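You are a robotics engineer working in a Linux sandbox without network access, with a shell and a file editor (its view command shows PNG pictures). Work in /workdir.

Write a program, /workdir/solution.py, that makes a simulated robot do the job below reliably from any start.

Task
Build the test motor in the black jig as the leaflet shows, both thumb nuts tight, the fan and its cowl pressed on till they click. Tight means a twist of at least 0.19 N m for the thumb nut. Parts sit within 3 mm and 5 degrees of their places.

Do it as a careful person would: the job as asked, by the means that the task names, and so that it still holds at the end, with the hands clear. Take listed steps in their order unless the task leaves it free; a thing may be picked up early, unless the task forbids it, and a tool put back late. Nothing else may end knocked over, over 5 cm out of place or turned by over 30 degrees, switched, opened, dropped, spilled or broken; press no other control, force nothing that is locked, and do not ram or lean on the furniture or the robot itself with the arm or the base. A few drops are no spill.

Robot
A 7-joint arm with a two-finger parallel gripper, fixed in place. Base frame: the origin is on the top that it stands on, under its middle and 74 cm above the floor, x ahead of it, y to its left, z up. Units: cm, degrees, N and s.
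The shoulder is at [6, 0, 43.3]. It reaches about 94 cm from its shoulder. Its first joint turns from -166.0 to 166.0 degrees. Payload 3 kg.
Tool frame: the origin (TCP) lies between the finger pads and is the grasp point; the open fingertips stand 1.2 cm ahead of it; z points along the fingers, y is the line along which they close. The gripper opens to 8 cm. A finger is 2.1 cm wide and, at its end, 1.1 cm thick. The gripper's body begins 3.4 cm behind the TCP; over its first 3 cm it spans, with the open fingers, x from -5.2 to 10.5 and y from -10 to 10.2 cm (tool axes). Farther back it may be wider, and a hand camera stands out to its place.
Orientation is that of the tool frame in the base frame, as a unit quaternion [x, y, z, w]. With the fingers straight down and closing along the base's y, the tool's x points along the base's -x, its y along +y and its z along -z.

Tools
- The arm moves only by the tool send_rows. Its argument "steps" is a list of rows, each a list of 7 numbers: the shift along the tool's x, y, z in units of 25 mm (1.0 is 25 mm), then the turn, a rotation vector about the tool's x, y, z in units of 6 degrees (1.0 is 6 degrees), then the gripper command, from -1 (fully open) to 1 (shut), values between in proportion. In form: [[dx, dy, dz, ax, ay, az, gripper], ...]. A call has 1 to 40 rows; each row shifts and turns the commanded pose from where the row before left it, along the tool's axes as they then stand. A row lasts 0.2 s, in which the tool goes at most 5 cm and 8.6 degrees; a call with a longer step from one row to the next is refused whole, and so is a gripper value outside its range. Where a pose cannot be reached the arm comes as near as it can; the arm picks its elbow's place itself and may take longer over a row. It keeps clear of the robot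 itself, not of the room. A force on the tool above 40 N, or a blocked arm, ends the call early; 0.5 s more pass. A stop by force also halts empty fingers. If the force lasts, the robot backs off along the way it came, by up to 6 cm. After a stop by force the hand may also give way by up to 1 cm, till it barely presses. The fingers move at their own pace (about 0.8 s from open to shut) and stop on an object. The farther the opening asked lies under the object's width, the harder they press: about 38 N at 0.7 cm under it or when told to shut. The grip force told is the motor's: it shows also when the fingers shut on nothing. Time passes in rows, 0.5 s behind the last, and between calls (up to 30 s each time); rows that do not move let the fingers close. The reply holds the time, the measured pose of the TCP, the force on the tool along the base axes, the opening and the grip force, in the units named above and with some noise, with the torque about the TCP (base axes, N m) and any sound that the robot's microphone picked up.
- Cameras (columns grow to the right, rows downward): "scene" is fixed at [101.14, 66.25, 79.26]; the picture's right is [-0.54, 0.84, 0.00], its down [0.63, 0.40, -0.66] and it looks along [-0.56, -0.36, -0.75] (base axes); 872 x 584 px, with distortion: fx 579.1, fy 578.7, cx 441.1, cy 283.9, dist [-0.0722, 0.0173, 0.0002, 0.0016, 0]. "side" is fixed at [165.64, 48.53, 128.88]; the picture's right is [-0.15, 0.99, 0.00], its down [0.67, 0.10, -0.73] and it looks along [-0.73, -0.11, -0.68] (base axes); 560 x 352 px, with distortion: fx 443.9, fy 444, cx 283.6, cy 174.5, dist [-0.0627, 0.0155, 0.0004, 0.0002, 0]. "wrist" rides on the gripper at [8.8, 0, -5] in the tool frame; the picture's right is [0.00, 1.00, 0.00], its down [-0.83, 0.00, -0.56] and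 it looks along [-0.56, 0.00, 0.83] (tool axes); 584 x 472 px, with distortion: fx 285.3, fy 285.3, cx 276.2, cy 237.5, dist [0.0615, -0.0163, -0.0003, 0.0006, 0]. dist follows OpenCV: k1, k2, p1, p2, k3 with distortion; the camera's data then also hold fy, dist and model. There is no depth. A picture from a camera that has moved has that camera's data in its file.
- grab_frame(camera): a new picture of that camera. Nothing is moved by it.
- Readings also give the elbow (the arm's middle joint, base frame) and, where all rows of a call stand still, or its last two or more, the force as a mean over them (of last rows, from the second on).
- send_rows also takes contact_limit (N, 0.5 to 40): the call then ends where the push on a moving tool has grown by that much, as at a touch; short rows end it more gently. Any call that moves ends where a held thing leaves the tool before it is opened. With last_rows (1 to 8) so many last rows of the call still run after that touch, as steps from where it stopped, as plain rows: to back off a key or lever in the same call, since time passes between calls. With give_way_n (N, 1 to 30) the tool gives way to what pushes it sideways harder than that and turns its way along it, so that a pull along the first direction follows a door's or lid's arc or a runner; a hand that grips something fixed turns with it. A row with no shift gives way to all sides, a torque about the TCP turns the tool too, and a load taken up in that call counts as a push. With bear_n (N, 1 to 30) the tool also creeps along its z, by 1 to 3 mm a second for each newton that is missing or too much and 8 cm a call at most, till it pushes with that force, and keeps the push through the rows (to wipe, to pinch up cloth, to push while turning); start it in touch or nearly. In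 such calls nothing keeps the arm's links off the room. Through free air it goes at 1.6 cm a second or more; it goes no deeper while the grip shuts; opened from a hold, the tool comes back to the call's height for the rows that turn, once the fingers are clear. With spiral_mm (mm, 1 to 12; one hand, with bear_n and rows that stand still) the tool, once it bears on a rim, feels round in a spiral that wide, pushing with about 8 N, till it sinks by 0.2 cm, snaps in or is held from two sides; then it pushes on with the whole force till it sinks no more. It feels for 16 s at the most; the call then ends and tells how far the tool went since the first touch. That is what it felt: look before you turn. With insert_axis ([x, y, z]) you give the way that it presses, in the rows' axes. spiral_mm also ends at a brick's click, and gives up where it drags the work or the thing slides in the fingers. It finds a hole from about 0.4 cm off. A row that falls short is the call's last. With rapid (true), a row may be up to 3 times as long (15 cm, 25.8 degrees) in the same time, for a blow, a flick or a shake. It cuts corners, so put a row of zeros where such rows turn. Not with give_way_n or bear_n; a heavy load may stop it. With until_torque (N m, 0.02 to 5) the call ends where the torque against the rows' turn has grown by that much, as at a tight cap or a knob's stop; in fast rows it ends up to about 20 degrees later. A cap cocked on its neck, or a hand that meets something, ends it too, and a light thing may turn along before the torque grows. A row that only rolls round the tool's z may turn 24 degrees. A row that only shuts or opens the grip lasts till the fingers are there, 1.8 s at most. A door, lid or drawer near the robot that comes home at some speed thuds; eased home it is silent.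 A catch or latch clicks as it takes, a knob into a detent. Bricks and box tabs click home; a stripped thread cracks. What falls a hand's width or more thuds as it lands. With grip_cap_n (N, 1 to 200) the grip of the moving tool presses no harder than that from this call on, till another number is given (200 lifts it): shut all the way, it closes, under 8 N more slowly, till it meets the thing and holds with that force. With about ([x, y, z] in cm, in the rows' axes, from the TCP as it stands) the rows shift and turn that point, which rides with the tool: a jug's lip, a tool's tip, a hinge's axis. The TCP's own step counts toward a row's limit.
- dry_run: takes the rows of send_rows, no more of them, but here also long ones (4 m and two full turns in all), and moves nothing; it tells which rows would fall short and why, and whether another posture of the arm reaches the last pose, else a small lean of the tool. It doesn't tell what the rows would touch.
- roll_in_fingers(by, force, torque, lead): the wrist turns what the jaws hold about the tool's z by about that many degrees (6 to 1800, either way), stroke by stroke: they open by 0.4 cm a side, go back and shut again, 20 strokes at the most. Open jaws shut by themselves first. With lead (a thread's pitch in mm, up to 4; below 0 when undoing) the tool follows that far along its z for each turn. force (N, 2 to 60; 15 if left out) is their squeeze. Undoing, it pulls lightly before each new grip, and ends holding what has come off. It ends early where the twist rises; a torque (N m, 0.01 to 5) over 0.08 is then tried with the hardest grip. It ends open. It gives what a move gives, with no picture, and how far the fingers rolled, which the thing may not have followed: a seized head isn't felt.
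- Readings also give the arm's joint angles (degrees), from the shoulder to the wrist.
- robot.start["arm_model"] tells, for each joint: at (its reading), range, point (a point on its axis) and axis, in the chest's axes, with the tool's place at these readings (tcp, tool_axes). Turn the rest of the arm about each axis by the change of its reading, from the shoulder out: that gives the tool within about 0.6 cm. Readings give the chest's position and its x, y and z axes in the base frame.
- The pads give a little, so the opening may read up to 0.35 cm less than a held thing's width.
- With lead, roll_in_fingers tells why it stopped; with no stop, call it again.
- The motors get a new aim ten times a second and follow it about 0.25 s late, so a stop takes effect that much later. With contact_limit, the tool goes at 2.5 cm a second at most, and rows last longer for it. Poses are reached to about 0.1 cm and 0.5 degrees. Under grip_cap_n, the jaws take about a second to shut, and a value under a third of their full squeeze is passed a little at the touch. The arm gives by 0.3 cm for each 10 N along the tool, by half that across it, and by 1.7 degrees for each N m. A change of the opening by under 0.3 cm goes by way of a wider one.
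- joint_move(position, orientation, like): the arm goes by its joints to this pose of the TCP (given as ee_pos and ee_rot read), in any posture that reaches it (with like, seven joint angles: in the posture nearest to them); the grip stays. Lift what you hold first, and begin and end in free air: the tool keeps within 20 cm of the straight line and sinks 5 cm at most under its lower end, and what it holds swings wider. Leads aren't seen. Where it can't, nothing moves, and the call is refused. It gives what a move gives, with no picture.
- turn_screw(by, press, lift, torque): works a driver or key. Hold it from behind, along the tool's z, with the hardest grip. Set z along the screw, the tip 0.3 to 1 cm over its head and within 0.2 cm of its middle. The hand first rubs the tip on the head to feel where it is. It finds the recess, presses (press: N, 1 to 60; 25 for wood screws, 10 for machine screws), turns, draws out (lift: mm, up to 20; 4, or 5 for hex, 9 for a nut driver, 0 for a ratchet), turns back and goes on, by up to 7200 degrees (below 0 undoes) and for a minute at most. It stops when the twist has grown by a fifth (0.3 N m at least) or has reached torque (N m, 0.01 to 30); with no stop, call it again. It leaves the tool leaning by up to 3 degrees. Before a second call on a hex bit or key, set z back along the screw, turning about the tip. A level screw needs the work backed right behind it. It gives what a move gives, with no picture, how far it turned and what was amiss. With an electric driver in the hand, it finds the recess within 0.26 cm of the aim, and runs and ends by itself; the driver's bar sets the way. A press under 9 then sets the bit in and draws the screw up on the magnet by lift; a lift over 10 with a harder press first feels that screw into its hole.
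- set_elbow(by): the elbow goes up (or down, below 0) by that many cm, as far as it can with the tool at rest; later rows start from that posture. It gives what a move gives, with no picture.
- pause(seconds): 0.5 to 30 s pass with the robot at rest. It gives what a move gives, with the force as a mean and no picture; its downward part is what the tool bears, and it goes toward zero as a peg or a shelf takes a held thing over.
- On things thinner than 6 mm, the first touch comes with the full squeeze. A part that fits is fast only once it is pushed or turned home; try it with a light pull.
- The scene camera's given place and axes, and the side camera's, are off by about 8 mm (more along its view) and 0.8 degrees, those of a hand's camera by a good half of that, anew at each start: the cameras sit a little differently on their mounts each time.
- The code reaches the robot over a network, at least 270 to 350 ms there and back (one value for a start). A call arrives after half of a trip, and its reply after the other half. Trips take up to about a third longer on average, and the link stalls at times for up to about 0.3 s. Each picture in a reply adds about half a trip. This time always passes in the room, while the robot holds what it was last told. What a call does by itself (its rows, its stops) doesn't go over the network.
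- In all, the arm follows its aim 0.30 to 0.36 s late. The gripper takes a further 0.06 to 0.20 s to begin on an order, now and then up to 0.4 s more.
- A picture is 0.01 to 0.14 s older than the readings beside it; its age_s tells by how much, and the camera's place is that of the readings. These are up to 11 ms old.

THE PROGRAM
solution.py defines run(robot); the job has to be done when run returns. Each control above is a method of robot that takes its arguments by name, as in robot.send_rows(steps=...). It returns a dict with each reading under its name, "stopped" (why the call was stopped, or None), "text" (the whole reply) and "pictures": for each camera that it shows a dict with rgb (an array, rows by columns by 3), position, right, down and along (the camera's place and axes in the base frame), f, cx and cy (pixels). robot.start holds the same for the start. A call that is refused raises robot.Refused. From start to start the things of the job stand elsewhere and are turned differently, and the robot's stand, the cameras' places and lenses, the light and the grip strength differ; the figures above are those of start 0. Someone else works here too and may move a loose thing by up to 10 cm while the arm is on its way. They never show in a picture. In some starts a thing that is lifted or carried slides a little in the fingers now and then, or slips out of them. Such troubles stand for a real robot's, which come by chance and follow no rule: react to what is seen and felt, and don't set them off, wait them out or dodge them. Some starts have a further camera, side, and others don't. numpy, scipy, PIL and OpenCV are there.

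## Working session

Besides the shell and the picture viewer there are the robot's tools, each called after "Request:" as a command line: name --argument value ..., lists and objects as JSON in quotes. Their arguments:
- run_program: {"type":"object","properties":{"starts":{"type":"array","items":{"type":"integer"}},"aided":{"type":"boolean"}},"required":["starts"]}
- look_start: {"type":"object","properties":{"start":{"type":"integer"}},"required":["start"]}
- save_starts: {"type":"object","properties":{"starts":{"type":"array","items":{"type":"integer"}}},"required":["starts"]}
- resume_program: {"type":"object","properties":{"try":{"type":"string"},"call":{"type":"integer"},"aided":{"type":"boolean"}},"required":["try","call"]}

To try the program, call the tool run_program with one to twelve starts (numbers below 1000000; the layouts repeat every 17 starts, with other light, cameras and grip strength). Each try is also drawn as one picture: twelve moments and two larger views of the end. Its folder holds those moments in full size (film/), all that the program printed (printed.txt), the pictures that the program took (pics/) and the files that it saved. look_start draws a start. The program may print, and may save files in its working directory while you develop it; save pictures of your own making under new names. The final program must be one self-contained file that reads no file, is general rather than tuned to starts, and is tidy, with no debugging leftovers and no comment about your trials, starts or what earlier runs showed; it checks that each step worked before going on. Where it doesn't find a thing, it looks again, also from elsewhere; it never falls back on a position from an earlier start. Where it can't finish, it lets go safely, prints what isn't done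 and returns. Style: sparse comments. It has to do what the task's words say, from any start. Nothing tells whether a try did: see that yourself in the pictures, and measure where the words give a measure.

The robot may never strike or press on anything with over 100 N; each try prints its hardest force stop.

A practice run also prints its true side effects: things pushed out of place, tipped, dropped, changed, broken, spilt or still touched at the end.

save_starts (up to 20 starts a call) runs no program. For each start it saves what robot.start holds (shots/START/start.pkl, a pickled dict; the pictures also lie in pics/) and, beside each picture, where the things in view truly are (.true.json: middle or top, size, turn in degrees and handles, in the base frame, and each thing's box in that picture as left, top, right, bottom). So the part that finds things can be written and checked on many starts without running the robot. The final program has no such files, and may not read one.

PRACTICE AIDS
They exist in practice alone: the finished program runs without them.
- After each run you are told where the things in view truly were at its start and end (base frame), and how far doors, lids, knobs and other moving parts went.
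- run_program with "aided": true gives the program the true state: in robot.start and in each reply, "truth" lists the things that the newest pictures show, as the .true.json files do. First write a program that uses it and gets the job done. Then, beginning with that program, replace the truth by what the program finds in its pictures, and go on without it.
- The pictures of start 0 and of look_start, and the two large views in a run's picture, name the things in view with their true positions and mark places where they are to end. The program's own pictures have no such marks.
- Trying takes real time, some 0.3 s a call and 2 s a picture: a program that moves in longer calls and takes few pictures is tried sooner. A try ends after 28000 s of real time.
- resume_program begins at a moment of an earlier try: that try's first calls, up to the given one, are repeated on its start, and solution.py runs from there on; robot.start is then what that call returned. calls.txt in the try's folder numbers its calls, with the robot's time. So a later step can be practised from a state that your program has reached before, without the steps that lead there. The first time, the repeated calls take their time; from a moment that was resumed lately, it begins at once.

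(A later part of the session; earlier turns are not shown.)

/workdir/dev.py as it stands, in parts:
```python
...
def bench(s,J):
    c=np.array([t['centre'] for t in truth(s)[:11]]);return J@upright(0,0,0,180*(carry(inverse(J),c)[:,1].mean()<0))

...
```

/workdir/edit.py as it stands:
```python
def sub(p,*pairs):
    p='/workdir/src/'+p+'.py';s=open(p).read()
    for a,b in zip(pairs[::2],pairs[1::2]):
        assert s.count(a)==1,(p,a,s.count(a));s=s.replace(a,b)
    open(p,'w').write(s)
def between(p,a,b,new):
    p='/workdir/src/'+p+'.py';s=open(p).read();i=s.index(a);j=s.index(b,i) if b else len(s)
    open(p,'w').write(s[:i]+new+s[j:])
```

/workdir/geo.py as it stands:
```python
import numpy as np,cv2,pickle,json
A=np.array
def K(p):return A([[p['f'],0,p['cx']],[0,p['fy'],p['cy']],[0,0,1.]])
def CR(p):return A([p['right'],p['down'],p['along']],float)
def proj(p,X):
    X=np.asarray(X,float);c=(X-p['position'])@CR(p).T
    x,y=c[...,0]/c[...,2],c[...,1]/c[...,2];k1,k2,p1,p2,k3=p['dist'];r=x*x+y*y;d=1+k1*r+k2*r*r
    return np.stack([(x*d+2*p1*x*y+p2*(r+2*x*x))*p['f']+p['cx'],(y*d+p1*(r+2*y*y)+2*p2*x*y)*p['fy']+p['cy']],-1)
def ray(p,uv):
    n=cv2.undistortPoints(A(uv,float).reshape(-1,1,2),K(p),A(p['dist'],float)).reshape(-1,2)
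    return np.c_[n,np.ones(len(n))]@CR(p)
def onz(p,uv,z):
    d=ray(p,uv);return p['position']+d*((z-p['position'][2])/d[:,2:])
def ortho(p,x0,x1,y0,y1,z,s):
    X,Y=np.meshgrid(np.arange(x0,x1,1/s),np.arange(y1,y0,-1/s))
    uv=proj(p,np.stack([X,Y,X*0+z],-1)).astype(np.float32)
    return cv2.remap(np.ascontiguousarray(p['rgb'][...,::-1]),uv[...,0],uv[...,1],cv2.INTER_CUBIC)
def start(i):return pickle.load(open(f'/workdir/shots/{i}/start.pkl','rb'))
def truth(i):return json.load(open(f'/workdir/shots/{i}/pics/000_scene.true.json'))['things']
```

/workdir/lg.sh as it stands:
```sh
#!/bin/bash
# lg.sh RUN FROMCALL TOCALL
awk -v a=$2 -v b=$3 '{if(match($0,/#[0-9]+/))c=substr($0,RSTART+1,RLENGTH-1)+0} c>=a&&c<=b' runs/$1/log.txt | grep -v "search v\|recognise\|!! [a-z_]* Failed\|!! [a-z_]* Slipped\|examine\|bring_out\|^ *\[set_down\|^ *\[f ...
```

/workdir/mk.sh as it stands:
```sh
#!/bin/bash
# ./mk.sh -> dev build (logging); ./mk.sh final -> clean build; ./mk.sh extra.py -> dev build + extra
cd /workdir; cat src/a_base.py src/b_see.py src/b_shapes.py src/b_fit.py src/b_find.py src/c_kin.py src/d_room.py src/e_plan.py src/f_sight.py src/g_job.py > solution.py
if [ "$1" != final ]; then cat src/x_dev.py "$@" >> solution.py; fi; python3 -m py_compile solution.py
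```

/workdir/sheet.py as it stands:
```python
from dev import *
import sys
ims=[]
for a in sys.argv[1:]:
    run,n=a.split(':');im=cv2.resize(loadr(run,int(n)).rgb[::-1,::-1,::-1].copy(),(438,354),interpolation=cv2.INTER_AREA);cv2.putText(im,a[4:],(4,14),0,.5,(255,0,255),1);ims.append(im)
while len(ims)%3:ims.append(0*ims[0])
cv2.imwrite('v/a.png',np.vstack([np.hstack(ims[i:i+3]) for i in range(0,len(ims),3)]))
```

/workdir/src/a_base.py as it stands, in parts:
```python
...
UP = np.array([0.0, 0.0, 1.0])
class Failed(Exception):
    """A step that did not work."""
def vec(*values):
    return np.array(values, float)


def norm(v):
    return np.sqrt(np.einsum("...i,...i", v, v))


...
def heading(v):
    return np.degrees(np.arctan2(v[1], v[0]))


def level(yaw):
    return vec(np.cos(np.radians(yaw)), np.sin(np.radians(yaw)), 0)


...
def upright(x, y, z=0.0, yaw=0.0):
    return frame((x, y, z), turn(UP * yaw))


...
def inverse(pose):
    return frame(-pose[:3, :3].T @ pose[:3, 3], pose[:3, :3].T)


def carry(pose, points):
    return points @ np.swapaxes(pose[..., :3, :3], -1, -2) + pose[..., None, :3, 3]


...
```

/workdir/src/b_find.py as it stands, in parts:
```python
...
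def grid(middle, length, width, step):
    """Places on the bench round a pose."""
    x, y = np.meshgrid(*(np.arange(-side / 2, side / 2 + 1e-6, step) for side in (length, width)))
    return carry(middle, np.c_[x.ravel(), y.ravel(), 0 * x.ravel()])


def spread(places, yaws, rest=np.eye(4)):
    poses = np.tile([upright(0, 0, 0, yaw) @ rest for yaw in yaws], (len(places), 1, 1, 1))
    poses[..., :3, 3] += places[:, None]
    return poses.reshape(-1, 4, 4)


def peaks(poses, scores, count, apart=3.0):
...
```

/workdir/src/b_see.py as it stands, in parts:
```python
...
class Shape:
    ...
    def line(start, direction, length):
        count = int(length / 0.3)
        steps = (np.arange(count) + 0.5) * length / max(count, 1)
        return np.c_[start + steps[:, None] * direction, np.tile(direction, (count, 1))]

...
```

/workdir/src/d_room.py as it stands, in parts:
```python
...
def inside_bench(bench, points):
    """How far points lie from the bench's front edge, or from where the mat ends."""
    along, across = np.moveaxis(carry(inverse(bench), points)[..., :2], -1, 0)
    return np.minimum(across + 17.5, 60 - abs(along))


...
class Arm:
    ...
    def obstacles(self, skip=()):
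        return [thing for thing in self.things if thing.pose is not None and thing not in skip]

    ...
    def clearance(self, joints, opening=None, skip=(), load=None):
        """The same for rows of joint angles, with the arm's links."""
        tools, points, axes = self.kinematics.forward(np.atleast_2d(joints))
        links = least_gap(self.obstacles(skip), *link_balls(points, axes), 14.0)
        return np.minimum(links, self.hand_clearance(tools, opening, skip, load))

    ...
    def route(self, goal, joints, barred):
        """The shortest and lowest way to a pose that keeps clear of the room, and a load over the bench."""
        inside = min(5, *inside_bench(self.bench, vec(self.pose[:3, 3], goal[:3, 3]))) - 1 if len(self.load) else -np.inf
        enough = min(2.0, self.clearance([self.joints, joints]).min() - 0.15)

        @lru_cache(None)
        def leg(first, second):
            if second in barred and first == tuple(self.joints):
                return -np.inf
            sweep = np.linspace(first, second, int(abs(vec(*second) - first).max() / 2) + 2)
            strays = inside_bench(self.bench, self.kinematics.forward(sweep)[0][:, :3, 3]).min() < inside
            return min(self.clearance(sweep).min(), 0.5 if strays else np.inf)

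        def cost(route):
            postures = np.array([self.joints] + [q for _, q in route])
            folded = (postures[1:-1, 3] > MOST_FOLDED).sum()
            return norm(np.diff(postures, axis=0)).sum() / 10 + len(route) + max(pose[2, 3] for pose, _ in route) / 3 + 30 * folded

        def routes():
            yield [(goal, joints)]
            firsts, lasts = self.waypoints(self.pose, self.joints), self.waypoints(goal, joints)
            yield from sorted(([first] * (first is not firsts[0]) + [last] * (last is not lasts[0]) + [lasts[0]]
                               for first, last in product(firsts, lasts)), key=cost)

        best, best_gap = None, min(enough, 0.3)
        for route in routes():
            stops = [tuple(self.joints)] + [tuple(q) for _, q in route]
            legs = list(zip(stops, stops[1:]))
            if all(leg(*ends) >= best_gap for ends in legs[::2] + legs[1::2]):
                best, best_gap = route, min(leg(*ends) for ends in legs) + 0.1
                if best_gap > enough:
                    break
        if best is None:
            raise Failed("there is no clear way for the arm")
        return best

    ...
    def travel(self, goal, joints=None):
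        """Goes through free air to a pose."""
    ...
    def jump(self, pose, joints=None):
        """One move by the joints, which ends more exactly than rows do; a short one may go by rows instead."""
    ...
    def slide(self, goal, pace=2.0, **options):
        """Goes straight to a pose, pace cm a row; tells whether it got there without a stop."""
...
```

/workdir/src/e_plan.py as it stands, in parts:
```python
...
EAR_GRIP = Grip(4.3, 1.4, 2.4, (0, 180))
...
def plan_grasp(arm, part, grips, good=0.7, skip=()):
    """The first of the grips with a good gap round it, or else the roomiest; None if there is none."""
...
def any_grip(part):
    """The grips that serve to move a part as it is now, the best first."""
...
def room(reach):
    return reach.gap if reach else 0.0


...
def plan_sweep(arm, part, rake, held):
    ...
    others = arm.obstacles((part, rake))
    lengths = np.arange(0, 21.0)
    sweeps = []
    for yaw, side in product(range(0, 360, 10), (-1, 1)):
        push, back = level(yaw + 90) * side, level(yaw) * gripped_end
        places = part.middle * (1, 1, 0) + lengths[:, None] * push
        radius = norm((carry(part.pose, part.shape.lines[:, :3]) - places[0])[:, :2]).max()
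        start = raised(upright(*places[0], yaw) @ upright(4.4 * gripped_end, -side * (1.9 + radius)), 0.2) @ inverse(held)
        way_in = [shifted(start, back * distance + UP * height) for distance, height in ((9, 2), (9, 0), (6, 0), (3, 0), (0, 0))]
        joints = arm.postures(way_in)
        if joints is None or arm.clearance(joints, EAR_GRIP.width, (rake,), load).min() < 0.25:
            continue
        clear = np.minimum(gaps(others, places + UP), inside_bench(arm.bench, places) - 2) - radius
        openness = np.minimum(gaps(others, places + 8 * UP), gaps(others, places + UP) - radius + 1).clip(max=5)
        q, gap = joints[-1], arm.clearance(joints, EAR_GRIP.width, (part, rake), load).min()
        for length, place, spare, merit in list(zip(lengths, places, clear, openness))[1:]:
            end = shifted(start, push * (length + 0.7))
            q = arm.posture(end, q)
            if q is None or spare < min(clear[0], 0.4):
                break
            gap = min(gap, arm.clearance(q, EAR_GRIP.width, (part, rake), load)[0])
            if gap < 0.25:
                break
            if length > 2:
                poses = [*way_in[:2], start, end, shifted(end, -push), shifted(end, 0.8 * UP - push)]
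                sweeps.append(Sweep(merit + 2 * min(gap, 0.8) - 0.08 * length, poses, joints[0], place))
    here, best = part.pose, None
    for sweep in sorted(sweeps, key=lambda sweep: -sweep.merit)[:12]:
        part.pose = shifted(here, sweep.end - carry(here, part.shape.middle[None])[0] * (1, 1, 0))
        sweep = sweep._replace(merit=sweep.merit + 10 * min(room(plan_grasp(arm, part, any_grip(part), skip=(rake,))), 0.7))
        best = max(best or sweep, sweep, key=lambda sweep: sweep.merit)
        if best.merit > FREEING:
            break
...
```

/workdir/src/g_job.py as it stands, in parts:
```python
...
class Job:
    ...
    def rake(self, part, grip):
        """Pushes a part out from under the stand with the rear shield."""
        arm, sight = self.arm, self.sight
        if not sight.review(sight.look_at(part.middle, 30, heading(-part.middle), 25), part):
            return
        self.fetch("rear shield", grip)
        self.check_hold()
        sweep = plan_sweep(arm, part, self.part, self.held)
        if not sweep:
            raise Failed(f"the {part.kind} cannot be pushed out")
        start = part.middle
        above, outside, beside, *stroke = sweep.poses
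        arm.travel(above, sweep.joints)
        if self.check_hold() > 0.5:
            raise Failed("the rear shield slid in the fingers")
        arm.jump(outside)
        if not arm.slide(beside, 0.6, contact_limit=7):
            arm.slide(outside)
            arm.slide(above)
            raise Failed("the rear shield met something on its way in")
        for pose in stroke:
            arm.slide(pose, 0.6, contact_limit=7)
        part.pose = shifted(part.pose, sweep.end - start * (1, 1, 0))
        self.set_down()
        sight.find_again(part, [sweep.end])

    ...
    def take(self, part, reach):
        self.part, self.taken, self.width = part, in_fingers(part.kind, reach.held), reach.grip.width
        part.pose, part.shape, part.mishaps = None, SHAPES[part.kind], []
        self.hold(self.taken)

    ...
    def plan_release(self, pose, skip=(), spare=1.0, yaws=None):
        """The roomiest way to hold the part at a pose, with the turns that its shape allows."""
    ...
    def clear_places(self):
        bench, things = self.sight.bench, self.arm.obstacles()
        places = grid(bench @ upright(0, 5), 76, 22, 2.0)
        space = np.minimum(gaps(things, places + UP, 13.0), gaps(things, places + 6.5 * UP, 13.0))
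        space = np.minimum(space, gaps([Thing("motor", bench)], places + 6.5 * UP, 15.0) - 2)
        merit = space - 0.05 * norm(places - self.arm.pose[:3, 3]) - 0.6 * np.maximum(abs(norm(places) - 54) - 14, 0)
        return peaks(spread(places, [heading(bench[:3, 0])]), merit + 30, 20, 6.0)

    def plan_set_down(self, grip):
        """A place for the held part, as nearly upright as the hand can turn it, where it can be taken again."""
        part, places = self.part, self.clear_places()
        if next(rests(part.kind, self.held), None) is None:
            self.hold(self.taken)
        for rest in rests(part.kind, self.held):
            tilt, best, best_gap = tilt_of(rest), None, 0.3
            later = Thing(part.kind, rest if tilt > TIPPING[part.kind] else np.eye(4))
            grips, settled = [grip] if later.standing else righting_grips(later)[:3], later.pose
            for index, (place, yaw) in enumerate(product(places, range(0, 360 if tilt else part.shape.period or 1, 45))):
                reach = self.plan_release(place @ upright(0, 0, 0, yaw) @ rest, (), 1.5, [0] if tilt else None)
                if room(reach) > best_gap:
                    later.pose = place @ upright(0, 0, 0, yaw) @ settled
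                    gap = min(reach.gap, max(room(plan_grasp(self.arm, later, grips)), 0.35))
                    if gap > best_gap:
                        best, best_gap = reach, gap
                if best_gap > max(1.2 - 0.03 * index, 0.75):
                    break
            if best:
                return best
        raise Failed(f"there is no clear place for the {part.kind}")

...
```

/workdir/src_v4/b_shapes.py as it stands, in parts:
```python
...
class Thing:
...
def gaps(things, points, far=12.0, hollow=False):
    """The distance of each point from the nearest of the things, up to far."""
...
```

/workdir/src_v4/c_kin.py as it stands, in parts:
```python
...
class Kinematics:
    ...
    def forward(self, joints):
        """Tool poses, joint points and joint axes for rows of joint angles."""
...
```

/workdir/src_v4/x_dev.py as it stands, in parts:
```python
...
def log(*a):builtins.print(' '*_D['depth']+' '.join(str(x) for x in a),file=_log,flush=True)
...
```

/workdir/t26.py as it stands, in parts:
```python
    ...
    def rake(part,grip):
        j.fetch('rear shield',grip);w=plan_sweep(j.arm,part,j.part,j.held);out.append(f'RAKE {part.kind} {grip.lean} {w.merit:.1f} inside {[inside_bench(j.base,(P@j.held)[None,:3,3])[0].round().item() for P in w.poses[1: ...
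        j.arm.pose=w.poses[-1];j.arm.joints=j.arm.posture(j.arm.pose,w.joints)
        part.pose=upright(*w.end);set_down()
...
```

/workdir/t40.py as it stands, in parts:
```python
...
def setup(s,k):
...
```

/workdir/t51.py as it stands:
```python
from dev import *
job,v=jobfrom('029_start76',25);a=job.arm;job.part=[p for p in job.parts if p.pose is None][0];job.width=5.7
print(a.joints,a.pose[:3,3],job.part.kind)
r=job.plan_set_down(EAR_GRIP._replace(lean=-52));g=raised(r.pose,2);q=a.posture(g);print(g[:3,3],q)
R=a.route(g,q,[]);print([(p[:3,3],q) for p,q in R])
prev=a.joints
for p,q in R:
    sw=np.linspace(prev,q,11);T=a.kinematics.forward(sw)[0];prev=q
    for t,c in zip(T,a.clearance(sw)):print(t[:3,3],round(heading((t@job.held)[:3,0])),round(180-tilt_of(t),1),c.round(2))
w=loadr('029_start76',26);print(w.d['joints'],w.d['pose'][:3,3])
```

```bash
cd /workdir; awk '{if(match($0,/#[0-9]+/))c=substr($0,RSTART+1,RLENGTH-1)+0} c>=429&&c<=462' runs/029_start73/log.txt | sed 's/ stops so far.*//; s/  */ /g' | grep -v "search v" | cut -c1-170 | head -40; python3 sheet.py 029_start73:117 029_start73:118 029_start73:119
```

```text
[prepare] #429 1390s real
[fetch] #429 rear shield 1391s real
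 [bring_out] #429 rear shield 1392s real
 [pick] #429 rear shield [29.14 35.04 0. ] yaw 73.6 tilt 0.0 any True
 recognise v121 rear shield merit 0.37 moved [-0.12 -0.08] true-est [-0.02 0.05 0. ] foot [0.0, 1.6] tilt 0 yaw -107.0
 recognise v122 rear shield merit 0.39 moved [ 0.06 -0.12] true-est [-0.08 0.16 0. ] foot [0.0, 1.6] tilt 0 yaw -107.0
 #437 1096s send_rows 5 [28.86 35.29 3.4 ] F [0.4 1.3 0.1] w 7.17 stopped in row 5: 
 [find_again] #439 rear shield
 find_again [29.09 34.94 0. ] yaw 73.7 tilt 0.0 true-est [-0.09 0.06 0. ] foot [0.0, 1.6] tilt 0 yaw -107.0
 pick False w 7.17 lean 15
 [bring_out] #444 rear shield 1416s real
 [pick] #444 rear shield [29.09 34.94 0. ] yaw 73.7 tilt 0.0 any True
 recognise v125 rear shield merit 0.32 moved [-0.11 0.09] true-est [ 0.02 -0.04 0. ] foot [0.0, 1.6] tilt 0 yaw -107.0
 recognise v125 nut merit 0.60 moved [0.02 0.25] true-est [-0.17 -0.06 0.01] foot [0.0, 3.0] tilt 0 yaw 59.0
 recognise v126 rear shield merit 0.53 moved [ 0.08 -0.16] true-est [-0.06 0.12 0. ] foot [0.0, 1.6] tilt 0 yaw -107.0
 #451 1125s send_rows 5 [28.89 35.18 3.9 ] F [ 0.2 -0.4 -0.1] w 7.17 stopped in row 4: 
 [find_again] #453 rear shield
 find_again [29. 35. 0.] yaw 73.2 tilt 0.0 true-est [-0. -0. 0.] foot [0.0, 1.6] tilt 0 yaw -107.0
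 pick False w 7.17 lean 15
 [bring_out] #458 rear shield 1440s real
 [pick] #458 rear shield [29. 35. 0.] yaw 73.2 tilt 0.0 any True
 recognise v129 rear shield merit 0.42 moved [-0.04 0.02] true-est [ 0.04 -0.02 0. ] foot [0.0, 1.6] tilt 0 yaw -107.0
 recognise v130 rear shield merit 0.45 moved [ 0.11 -0.11] true-est [-0.07 0.09 0. ] foot [0.0, 1.6] tilt 0 yaw -107.0
```

View /workdir/v/a.png

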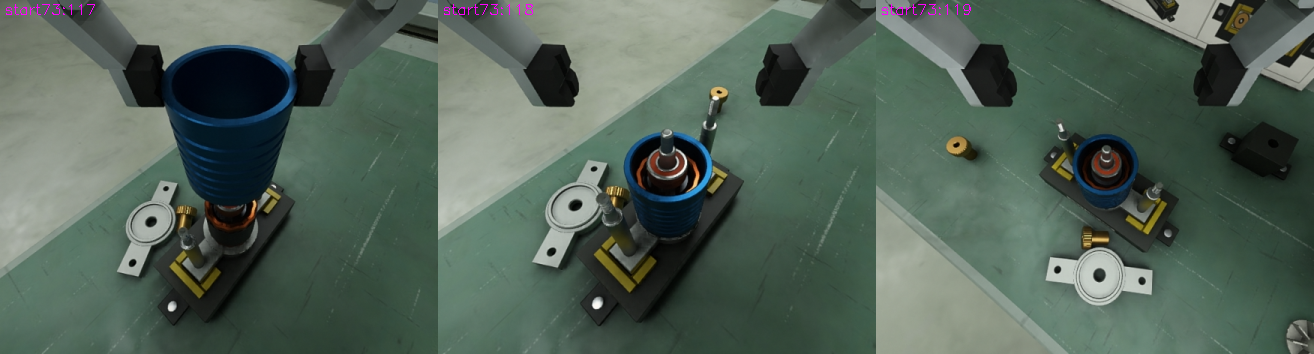

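```bash
cd /workdir; cat > p10.py <<'E'
from edit import *
between('d_room','        enough = min(2.0, self.clearance','        def cost(route):','''        ends = vec(self.joints, joints)
        end_gaps = self.clearance(ends) - 0.15
        if end_gaps[1] < -0.3:
            raise Failed("there is no room for the arm at its goal")

        @lru_cache(None)
        def leg(first, second):
            """By how much a leg's gap exceeds the 2 cm wanted of it, or the less that its tight ends allow."""
            sweep = np.linspace(first, second, int(abs(vec(*second) - first).max() / 2) + 2)
            gap, away = self.clearance(sweep), norm(sweep[:, None] - ends)
            if (gap < (end_gaps + 0.03 * away).min(1).clip(max=0.3)).any() or second in barred and first == tuple(self.joints):
                return -np.inf
            strays = inside_bench(self.bench, self.kinematics.forward(sweep)[0][:, :3, 3]).min() < inside
            return min((gap - (end_gaps + 0.08 * away).min(1).clip(max=2)).min(), -1.5 if strays else 0)

''')
sub('d_room','best, best_gap = None, min(enough, 0.3)','best, best_gap = None, -9','if best_gap > enough:','if best_gap > 0:')
sub('g_job','''                reach = self.plan_release(place @ upright(0, 0, 0, yaw) @ rest, (), 1.5, [0] if tilt else None)
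                if room(reach) > best_gap:
                    later.pose = place @ upright(0, 0, 0, yaw) @ settled
                    gap = min(reach.gap, max(''','''                place = place @ upright(0, 0, 0, yaw)
                space = gaps(self.arm.obstacles(), carry(place @ rest, part.shape.lines[:, :3])).min() - 0.6
                reach = space > best_gap and self.plan_release(place @ rest, (), 1.5, [0] if tilt else None)
                if room(reach) > best_gap:
                    later.pose = place @ settled
                    gap = min(space, reach.gap, max(''')
sub('e_plan','((9, 2), (9, 0), (6, 0), (3, 0), (0, 0))]','((9, 2), (6, 1.7), (3, 1.4), (0, 1.1), (0, 0))]','poses = [*way_in[:2], start, end,','poses = [way_in[0], *way_in[-2:], end,')
sub('g_job','''        above, outside, beside, *stroke = sweep.poses
        arm.travel(above, sweep.joints)''','''        outside, beside, *stroke = sweep.poses
        arm.travel(outside, sweep.joints)''','''        arm.jump(outside)
''','','''            arm.slide(above)
''','')
E
python3 p10.py; export OMP_NUM_THREADS=1 OPENBLAS_NUM_THREADS=1; sed -i 's/w.poses\[1:4\]/w.poses[:4]/' t26.py; python3 t51.py 2>&1 | sed -n 2,3p | cut -c1-200; (timeout 560 python3 t26.py 0 5 8 12 > o1.txt 2>&1 &  timeout 560 python3 t26.py 7 11 14 1 2 3 4 6 9 10 13 16 > o2.txt 2>&1; wait); cut -c1-250 o1.txt o2.txt
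```

```text
[65.961 12.     3.6  ] [ 11.454  51.573  -0.184 105.587   0.361  22.846  11.   ]
[(array([65.961, 12.   ,  3.6  ]), array([ 11.454,  51.573,  -0.184, 105.587,   0.361,  22.846,  11.   ]))]
0 13 RAKE bearing -52 12.1 inside [1.0, 10.0, 10.0, 13.0] legs 1 63s
5 21 FAILED the rear shield could not be taken 119s
8 19 FAILED the rear shield could not be taken 25s
12 11 RAKE fan -52 12.8 inside [22.0, 25.0, 25.0, 17.0] legs 2 35s
7 8  35s
11 13 RAKE fan -52 12.4 inside [11.0, 17.0, 17.0, 6.0] legs 1 63s
14 9 RAKE fan -52 13.0 inside [13.0, 19.0, 19.0, 23.0] legs 1 23s
1 10  25s
2 8  34s
3 6  34s
4 6  22s
6 8  38s
9 8  15s
10 6  26s
13 6  13s
16 4  13s
```

```bash
cd /workdir; export OMP_NUM_THREADS=1 OPENBLAS_NUM_THREADS=1; cat > t52.py <<'E'
from t40 import *
import matplotlib;matplotlib.use('Agg');import matplotlib.pyplot as plt
fig,ax=plt.subplots(2,1,figsize=(13,12))
for s,A in zip((5,8),ax):
    j=setup(s,0);a=j.arm;part=j.parts[6];r=plan_grasp(a,part,any_grip(part));a.pose=r.above;j.take(part,r);B=inverse(j.base)
    for t in a.obstacles():
        if t.kind!='wall':P=carry(B@t.pose,t.shape.lines[:,:3]);A.plot(P[:,0],P[:,1],'k.',ms=1)
    for p in j.clear_places():A.plot(*(B@p)[:2,3],'bo',mfc='none')
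    g=EAR_GRIP._replace(lean=-52);later=Thing('rear shield')
    for c in grid(j.base@upright(0,4),90,30,3.):
        for yaw in range(0,180,30):
            later.pose=upright(*c,heading(j.base[:3,0])+yaw)
            if gaps(a.obstacles(),carry(later.pose,part.shape.lines[:,:3])).min()>1.2 and room(plan_grasp(a,later,[g]))>.7:
                q=carry(B,c[None])[0];d=level(yaw)*1.3;A.plot([q[0]-d[0],q[0]+d[0]],[q[1]-d[1],q[1]+d[1]],'r')
    A.set_xlim(-60,60);A.set_ylim(-22,35);A.set_aspect(1)
plt.tight_layout();plt.savefig('v/a.png',dpi=70)
E
python3 t52.py
```

```text
Traceback (most recent call last):
  File "/workdir/t52.py", line 2, in <module>
    import matplotlib;matplotlib.use('Agg');import matplotlib.pyplot as plt
    ^^^^^^^^^^^^^^^^^
ModuleNotFoundError: No module named 'matplotlib'
```

View /workdir/v/a.png

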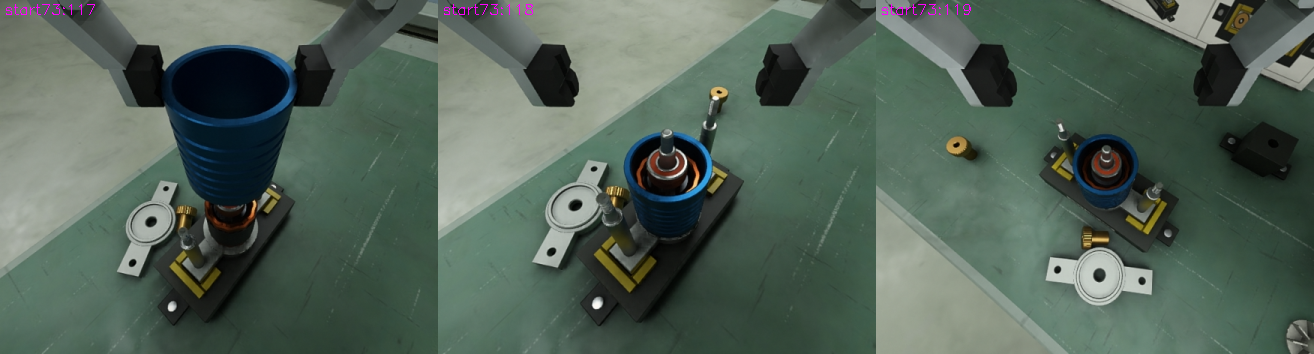

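```bash
cd /workdir; export OMP_NUM_THREADS=1 OPENBLAS_NUM_THREADS=1; cat > t52.py <<'E'
from t40 import *
ims=[]
for s in (5,8):
    im=np.full((520,1100,3),255,np.uint8);U=lambda p:(int(550+p[0]*9),int(330-p[1]*9))
    j=setup(s,0);a=j.arm;part=j.parts[6];r=plan_grasp(a,part,any_grip(part));a.pose=r.above;j.take(part,r);B=inverse(j.base)
    for t in a.obstacles():
        if t.kind!='wall':
            for p in carry(B@t.pose,t.shape.lines[:,:3]):cv2.circle(im,U(p),1,(0,0,0))
    for p in j.clear_places():cv2.circle(im,U((B@p)[:2,3]),7,(255,0,0))
    cv2.line(im,U((-60,-17.5)),U((60,-17.5)),(0,160,0))
    g=EAR_GRIP._replace(lean=-52);later=Thing('rear shield')
    for c in grid(j.base@upright(0,4),90,30,3.):
        for yaw in range(0,180,30):
            later.pose=upright(*c,heading(j.base[:3,0])+yaw)
            if gaps(a.obstacles(),carry(later.pose,part.shape.lines[:,:3])).min()>1.2 and room(plan_grasp(a,later,[g]))>.7:
                q=carry(B,c[None])[0];d=level(yaw)*1.3;cv2.line(im,U(q-d),U(q+d),(0,0,255))
    ims.append(im)
cv2.imwrite('v/a.png',np.vstack(ims))
E
python3 t52.py
```

```text
(no output)
```

View /workdir/v/a.png

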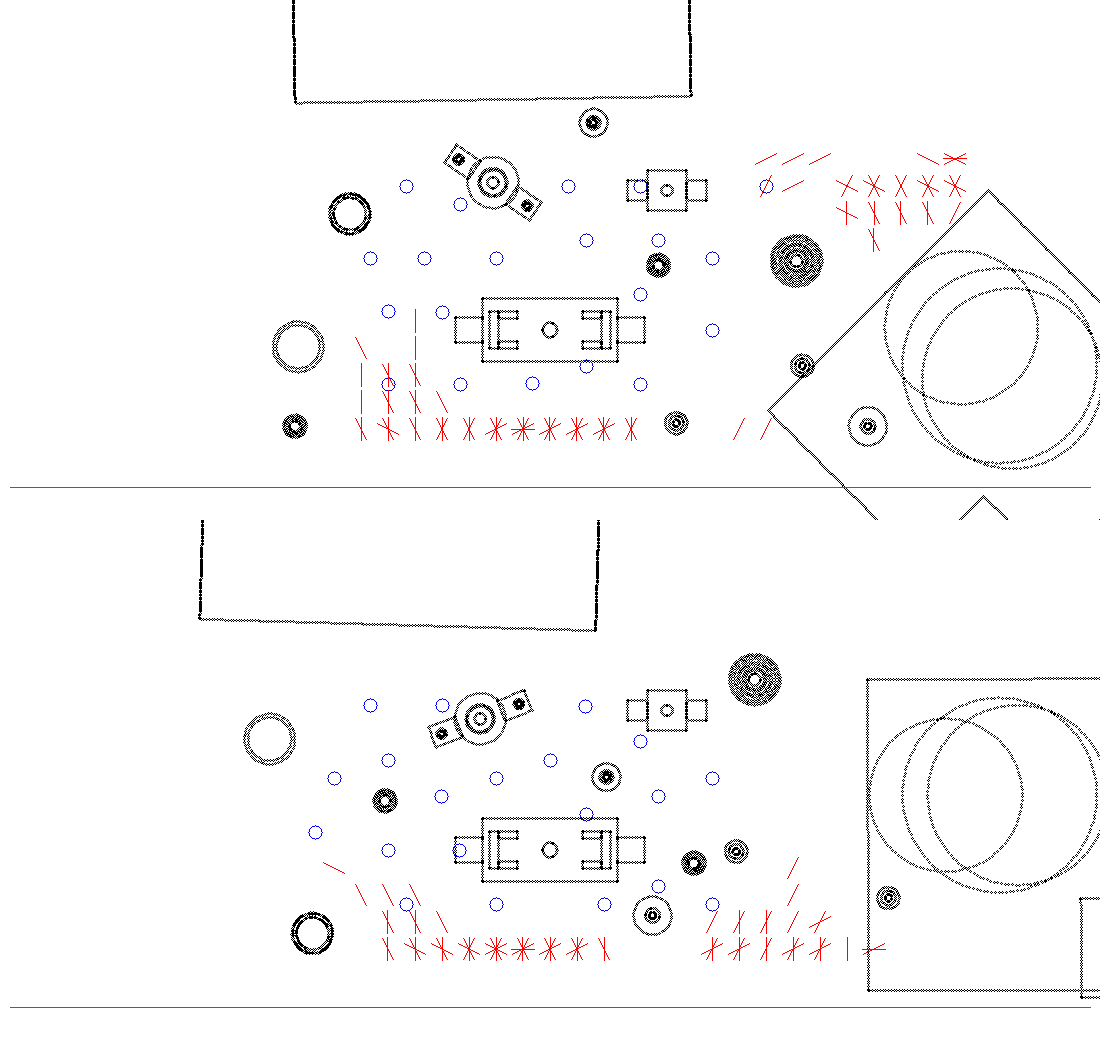

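```bash
cd /workdir; export OMP_NUM_THREADS=1 OPENBLAS_NUM_THREADS=1; python3 - <<'E'
from edit import *
between('g_job','        places = grid(bench @ upright(0, 5), 76, 22, 2.0)','    def plan_set_down','''        places = grid(bench @ upright(0, 4), 76, 28, 2.0)
        space = np.minimum(gaps(things, places + UP, 13.0), gaps(things, places + 6.5 * UP, 13.0))
        space = np.minimum(space, gaps([Thing("motor", bench)], places + 6.5 * UP, 15.0) - 2)
        merit = (space - 0.05 * norm(places - self.arm.pose[:3, 3]) - 0.6 * np.maximum(abs(norm(places) - 54) - 14, 0)
                 - np.maximum(11.5 - inside_bench(bench, places), 0))
        return peaks(spread(places, [heading(bench[:3, 0])]), (merit + 30) * (space > 2.2), 50, 3.9)

''')
E
(timeout 560 python3 t26.py 0 5 8 12 > o1.txt 2>&1 &  timeout 560 python3 t26.py 7 11 14 1 2 3 4 6 9 10 13 16 > o2.txt 2>&1; wait); cut -c1-250 o1.txt o2.txt
```

```text
0 13 RAKE bearing -52 12.1 inside [1.0, 10.0, 10.0, 13.0] legs 1 63s
5 17 RAKE fan -52 11.5 inside [-6.0, 1.0, 1.0, 11.0] legs 2 136s
8 13 RAKE nut -52 12.1 inside [-0.0, 7.0, 7.0, 14.0] legs 2 45s
12 11 RAKE fan -52 12.8 inside [22.0, 25.0, 25.0, 17.0] legs 2 39s
7 8  34s
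11 13 RAKE fan -52 12.4 inside [11.0, 17.0, 17.0, 6.0] legs 1 65s
14 9 RAKE fan -52 13.0 inside [13.0, 19.0, 19.0, 23.0] legs 1 24s
1 10  25s
2 8  35s
3 6  33s
4 6  24s
6 8  44s
9 8  15s
10 6  33s
13 6  14s
16 4  13s
```

```bash
cd /workdir; ./lg.sh 029_start76 225 245 | head -8; ./lg.sh 029_start76 368 560 | grep -v "in_hand\|pick True"; echo; awk '/\[mount\].*cowl/{p=1} p' runs/029_start69/log.txt | sed 's/  */ /g;s/change(tool)//; s/foot \[[^]]*\]//' | grep -v "!! \|recog" | cut -c1-150 | head -32
```

```text
 [pick] #227 rotor [43.69 -2.14 0. ] yaw 0.0 tilt 0.0 any False
 find_again [35.62 3.68 0.78] yaw 20.0 tilt 78.0 true-est [0.11 0.02 0.01]  tilt 78 yaw -59.0
 find_again [38.99 16.69 0. ] yaw 0.0 tilt 0.0 true-est [0.01 0.11 0. ]  tilt 0 yaw -82.0
 pick False w 7.96 lean 15
 [pick] #241 rotor [43.71 -2.19 0. ] yaw 0.0 tilt 0.0 any False
 find_again [20.44 3.27 0.78] yaw -77.1 tilt 78.0 true-est [ 0.04 -0.05 0.01]  tilt 78 yaw -170.0
 pick False w 4.0 lean 40
 [pick] #383 nut [20.44 3.27 0.78] yaw -77.1 tilt 78.0 any True
 take (-0.8, 1.5, 3.0) (-42, 0, 0) gap 1.77
 plan_set_down [67.96 -6. 0.83] yaw -45.1 tilt 79.9 lean 28 gap 2.29
 find_again [67.15 -6.54 0. ] yaw 0.0 tilt 0.0 true-est [ 0.25 -0.36 -0.39]  tilt 78 yaw 134.0
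 [pick] #412 nut [67.15 -6.54 0. ] yaw 0.0 tilt 0.0 any False
 find_again [68.59 -5.28 0.78] yaw -138.4 tilt 78.0 true-est [-0. -0.05 0.01]  tilt 78 yaw 135.0
 pick False w 4.01 lean 15
 [pick] #431 nut [68.59 -5.28 0.78] yaw -138.4 tilt 78.0 any True
 take (0, 2.6, 2.5) (-52, 0, 0) gap 1.14
 plan_set_down [67.96 -6. 0. ] yaw 10.0 tilt 0.0 lean 26 gap 1.61
 [pick] #455 nut [67.96 -6. 0. ] yaw 10.0 tilt 0.0 any False
 take (0, 2.7, 2.5) (0, 0, 0) gap 3.00
[mount] #465 nut 
 insert True height 0.63 off [ 0.01 -0.03]
 [tighten] #472 
 [pick] #489 nut [35.62 3.68 0.78] yaw 20.0 tilt 78.0 any True
 take (0, 2.6, 2.5) (0, -0.55, -20) gap 0.86
 plan_set_down [67.96 -6. 0.78] yaw -180.0 tilt 78.0 lean 0 gap 2.27
 find_again [67.97 -6.06 0.78] yaw -163.6 tilt 78.0 true-est [0.02 0.07 0.01]  tilt 78 yaw 118.0
 [pick] #519 nut [67.97 -6.06 0.78] yaw -163.6 tilt 78.0 any True
 take (0, 2.6, 2.5) (-30, 0, 0) gap 2.22
 plan_set_down [67.96 -6. 0.78] yaw -135.0 tilt 78.0 lean 30 gap 2.16
 find_again [67.88 -6.02 0.78] yaw 44.8 tilt 78.0 true-est [-0.01 -0.01 0.01]  tilt 78 yaw -34.0
 [pick] #546 nut [67.88 -6.02 0.78] yaw 44.8 tilt 78.0 any True
 take (0, 2.6, 2.5) (-42, 0, 0) gap 2.22
 plan_set_down [67.96 -6. 0. ] yaw 160.0 tilt 0.0 lean 36 gap 2.56

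[mount] #474 cowl 1872s real
 in_hand v104 sup 0.74  [0.01 0.1 0.03] [-0. 0. 0.] w 5.58 est yaw 40 tilt 0 true-est [ 0.2 0.03 -0.04]  tilt 0 yaw -145.0
 #481 1655s send_rows 4 [50.2 15.94 13.9 ] F [ 0.5 -0.5 0.3] w 5.58 stopped in row 5: 
 #482 1658s send_rows 22 [50.07 16.01 13.8 ] F [-1.9 1.8 1.4] w 5.59 stopped in row 10: 
 insert False height 0.27 off [-0.07 0.07]
 in_hand v105 sup 0.73  [ 0.12 0.03 -0.02] [-0.5 3.1 0. ] w 5.59 est yaw 40 tilt 3 true-est [ 0.17 -0.09 -0.09]  tilt 4 yaw -145.0
 #489 1670s send_rows 4 [50.25 16.06 13.64] F [ 1. -1.2 -0.2] w 5.59 stopped in row 5: 
 #490 1672s send_rows 22 [50.34 16.05 13.74] F [-0.8 -0.3 0.8] w 5.59 stopped in row 8: 
 insert False height 0.23 off [0.2 0.12]
 in_hand v106 sup 0.70  [ 0.13 0.02 -0.03] [-0.4 3.4 -0. ] w 5.59 est yaw 40 tilt 3 true-est [ 0.26 -0.08 0.01]  tilt 4 yaw -146.0
 #497 1685s send_rows 4 [50.17 15.89 13.75] F [-0.4 1.1 0.8] w 5.59 stopped in row 5: 
 #498 1688s send_rows 22 [50.26 16.09 13.61] F [-0.2 2.2 1.5] w 5.59 stopped in row 9: 
 insert False height 0.12 off [0.12 0.17]
 in_hand v107 sup 0.64  [ 0.14 0. -0.05] [-0.2 3.9 0. ] w 5.59 est yaw 40 tilt 4 true-est [ 0.16 -0.07 -0. ]  tilt 4 yaw -147.0
PRINT Trying again: the cowl slid in the fingers.
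[set_down] #501 1924s real
 in_hand v108 sup 0.65  [-0. -0. -0.] [-0. -0. 0.] w 5.59 est yaw 40 tilt 4 true-est [ 0.16 -0.07 -0. ]  tilt 4 yaw -147.0
 plan_set_down [68. 5.95 0. ] yaw 39.9 tilt 0.0 lean 10 gap 2.34
 in_hand v109 sup 0.66  [-0. 0. 0.] [-0. 0. -0.] w 5.59 est yaw 40 tilt 0 true-est [ 0.1 -0.05 0. ]  tilt 1 yaw -148.0
 #507 1708s send_rows 3 [68.04 5.66 2.29] F [ 0.4 -0.3 0.4] w 5.59 stopped in row 17: 
[fetch] #509 cowl 1938s real
 [pick] #509 cowl [68. 5.95 0. ] yaw 39.9 tilt 0.0 any False
 take (0, 2.3, 5.7) (0, 0, 0) gap 3.00
 pick True w 5.59 lean 0
[mount] #519 cowl 1947s real
 in_hand v112 sup 0.79  [0.03 0.09 0.08] [ 0.2 -0.4 -0. ] w 5.59 est yaw 40 tilt 0 true-est [ 0.12 -0.05 0.01]  tilt 0 yaw -157.0
 #526 1741s send_rows 4 [50.01 16.05 13.62] F [-1.5 0.4 1.3] w 5.59 stopped in row 6: 
 #527 1743s send_rows 22 [49.99 16.14 13.46] F [-4.7 2.3 2.8] w 5.59 stopped in row 7: heard: snap
 insert True height -0.12 off [-0.18 0.19]
END 530 calls 1965s real
```

```bash
cd /workdir; export OMP_NUM_THREADS=1 OPENBLAS_NUM_THREADS=1; (timeout 500 python3 t40.py 8 0 1 2 5 > o1.txt 2>&1 &  timeout 500 python3 t40.py 8 6 7 9 10 > o2.txt 2>&1; wait); grep -v "^   \[" o1.txt o2.txt | cut -c8-200; ./mk.sh; rm -rf src_v4; cp -r src src_v4
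```

```text
front shield 1 8/8 2.8s
bearing 1 7/8 3.8s
   FAIL n5 L15 touch True at [-8.8 -3.2  1.3] ['nograsp']
stator 1 8/8 3.7s
housing 1 8/8 2.2s
rear shield 1 8/8 2.0s
nut 1 8/8 3.5s
nut 2 7/8 4.3s
   FAIL n0 L16 touch True at [ 8.8 -3.   1.5] ['nograsp']
fan 1 8/8 2.5s
fan 2 8/8 1.6s
cowl 1 8/8 1.2s
cowl 2 8/8 2.0s
```

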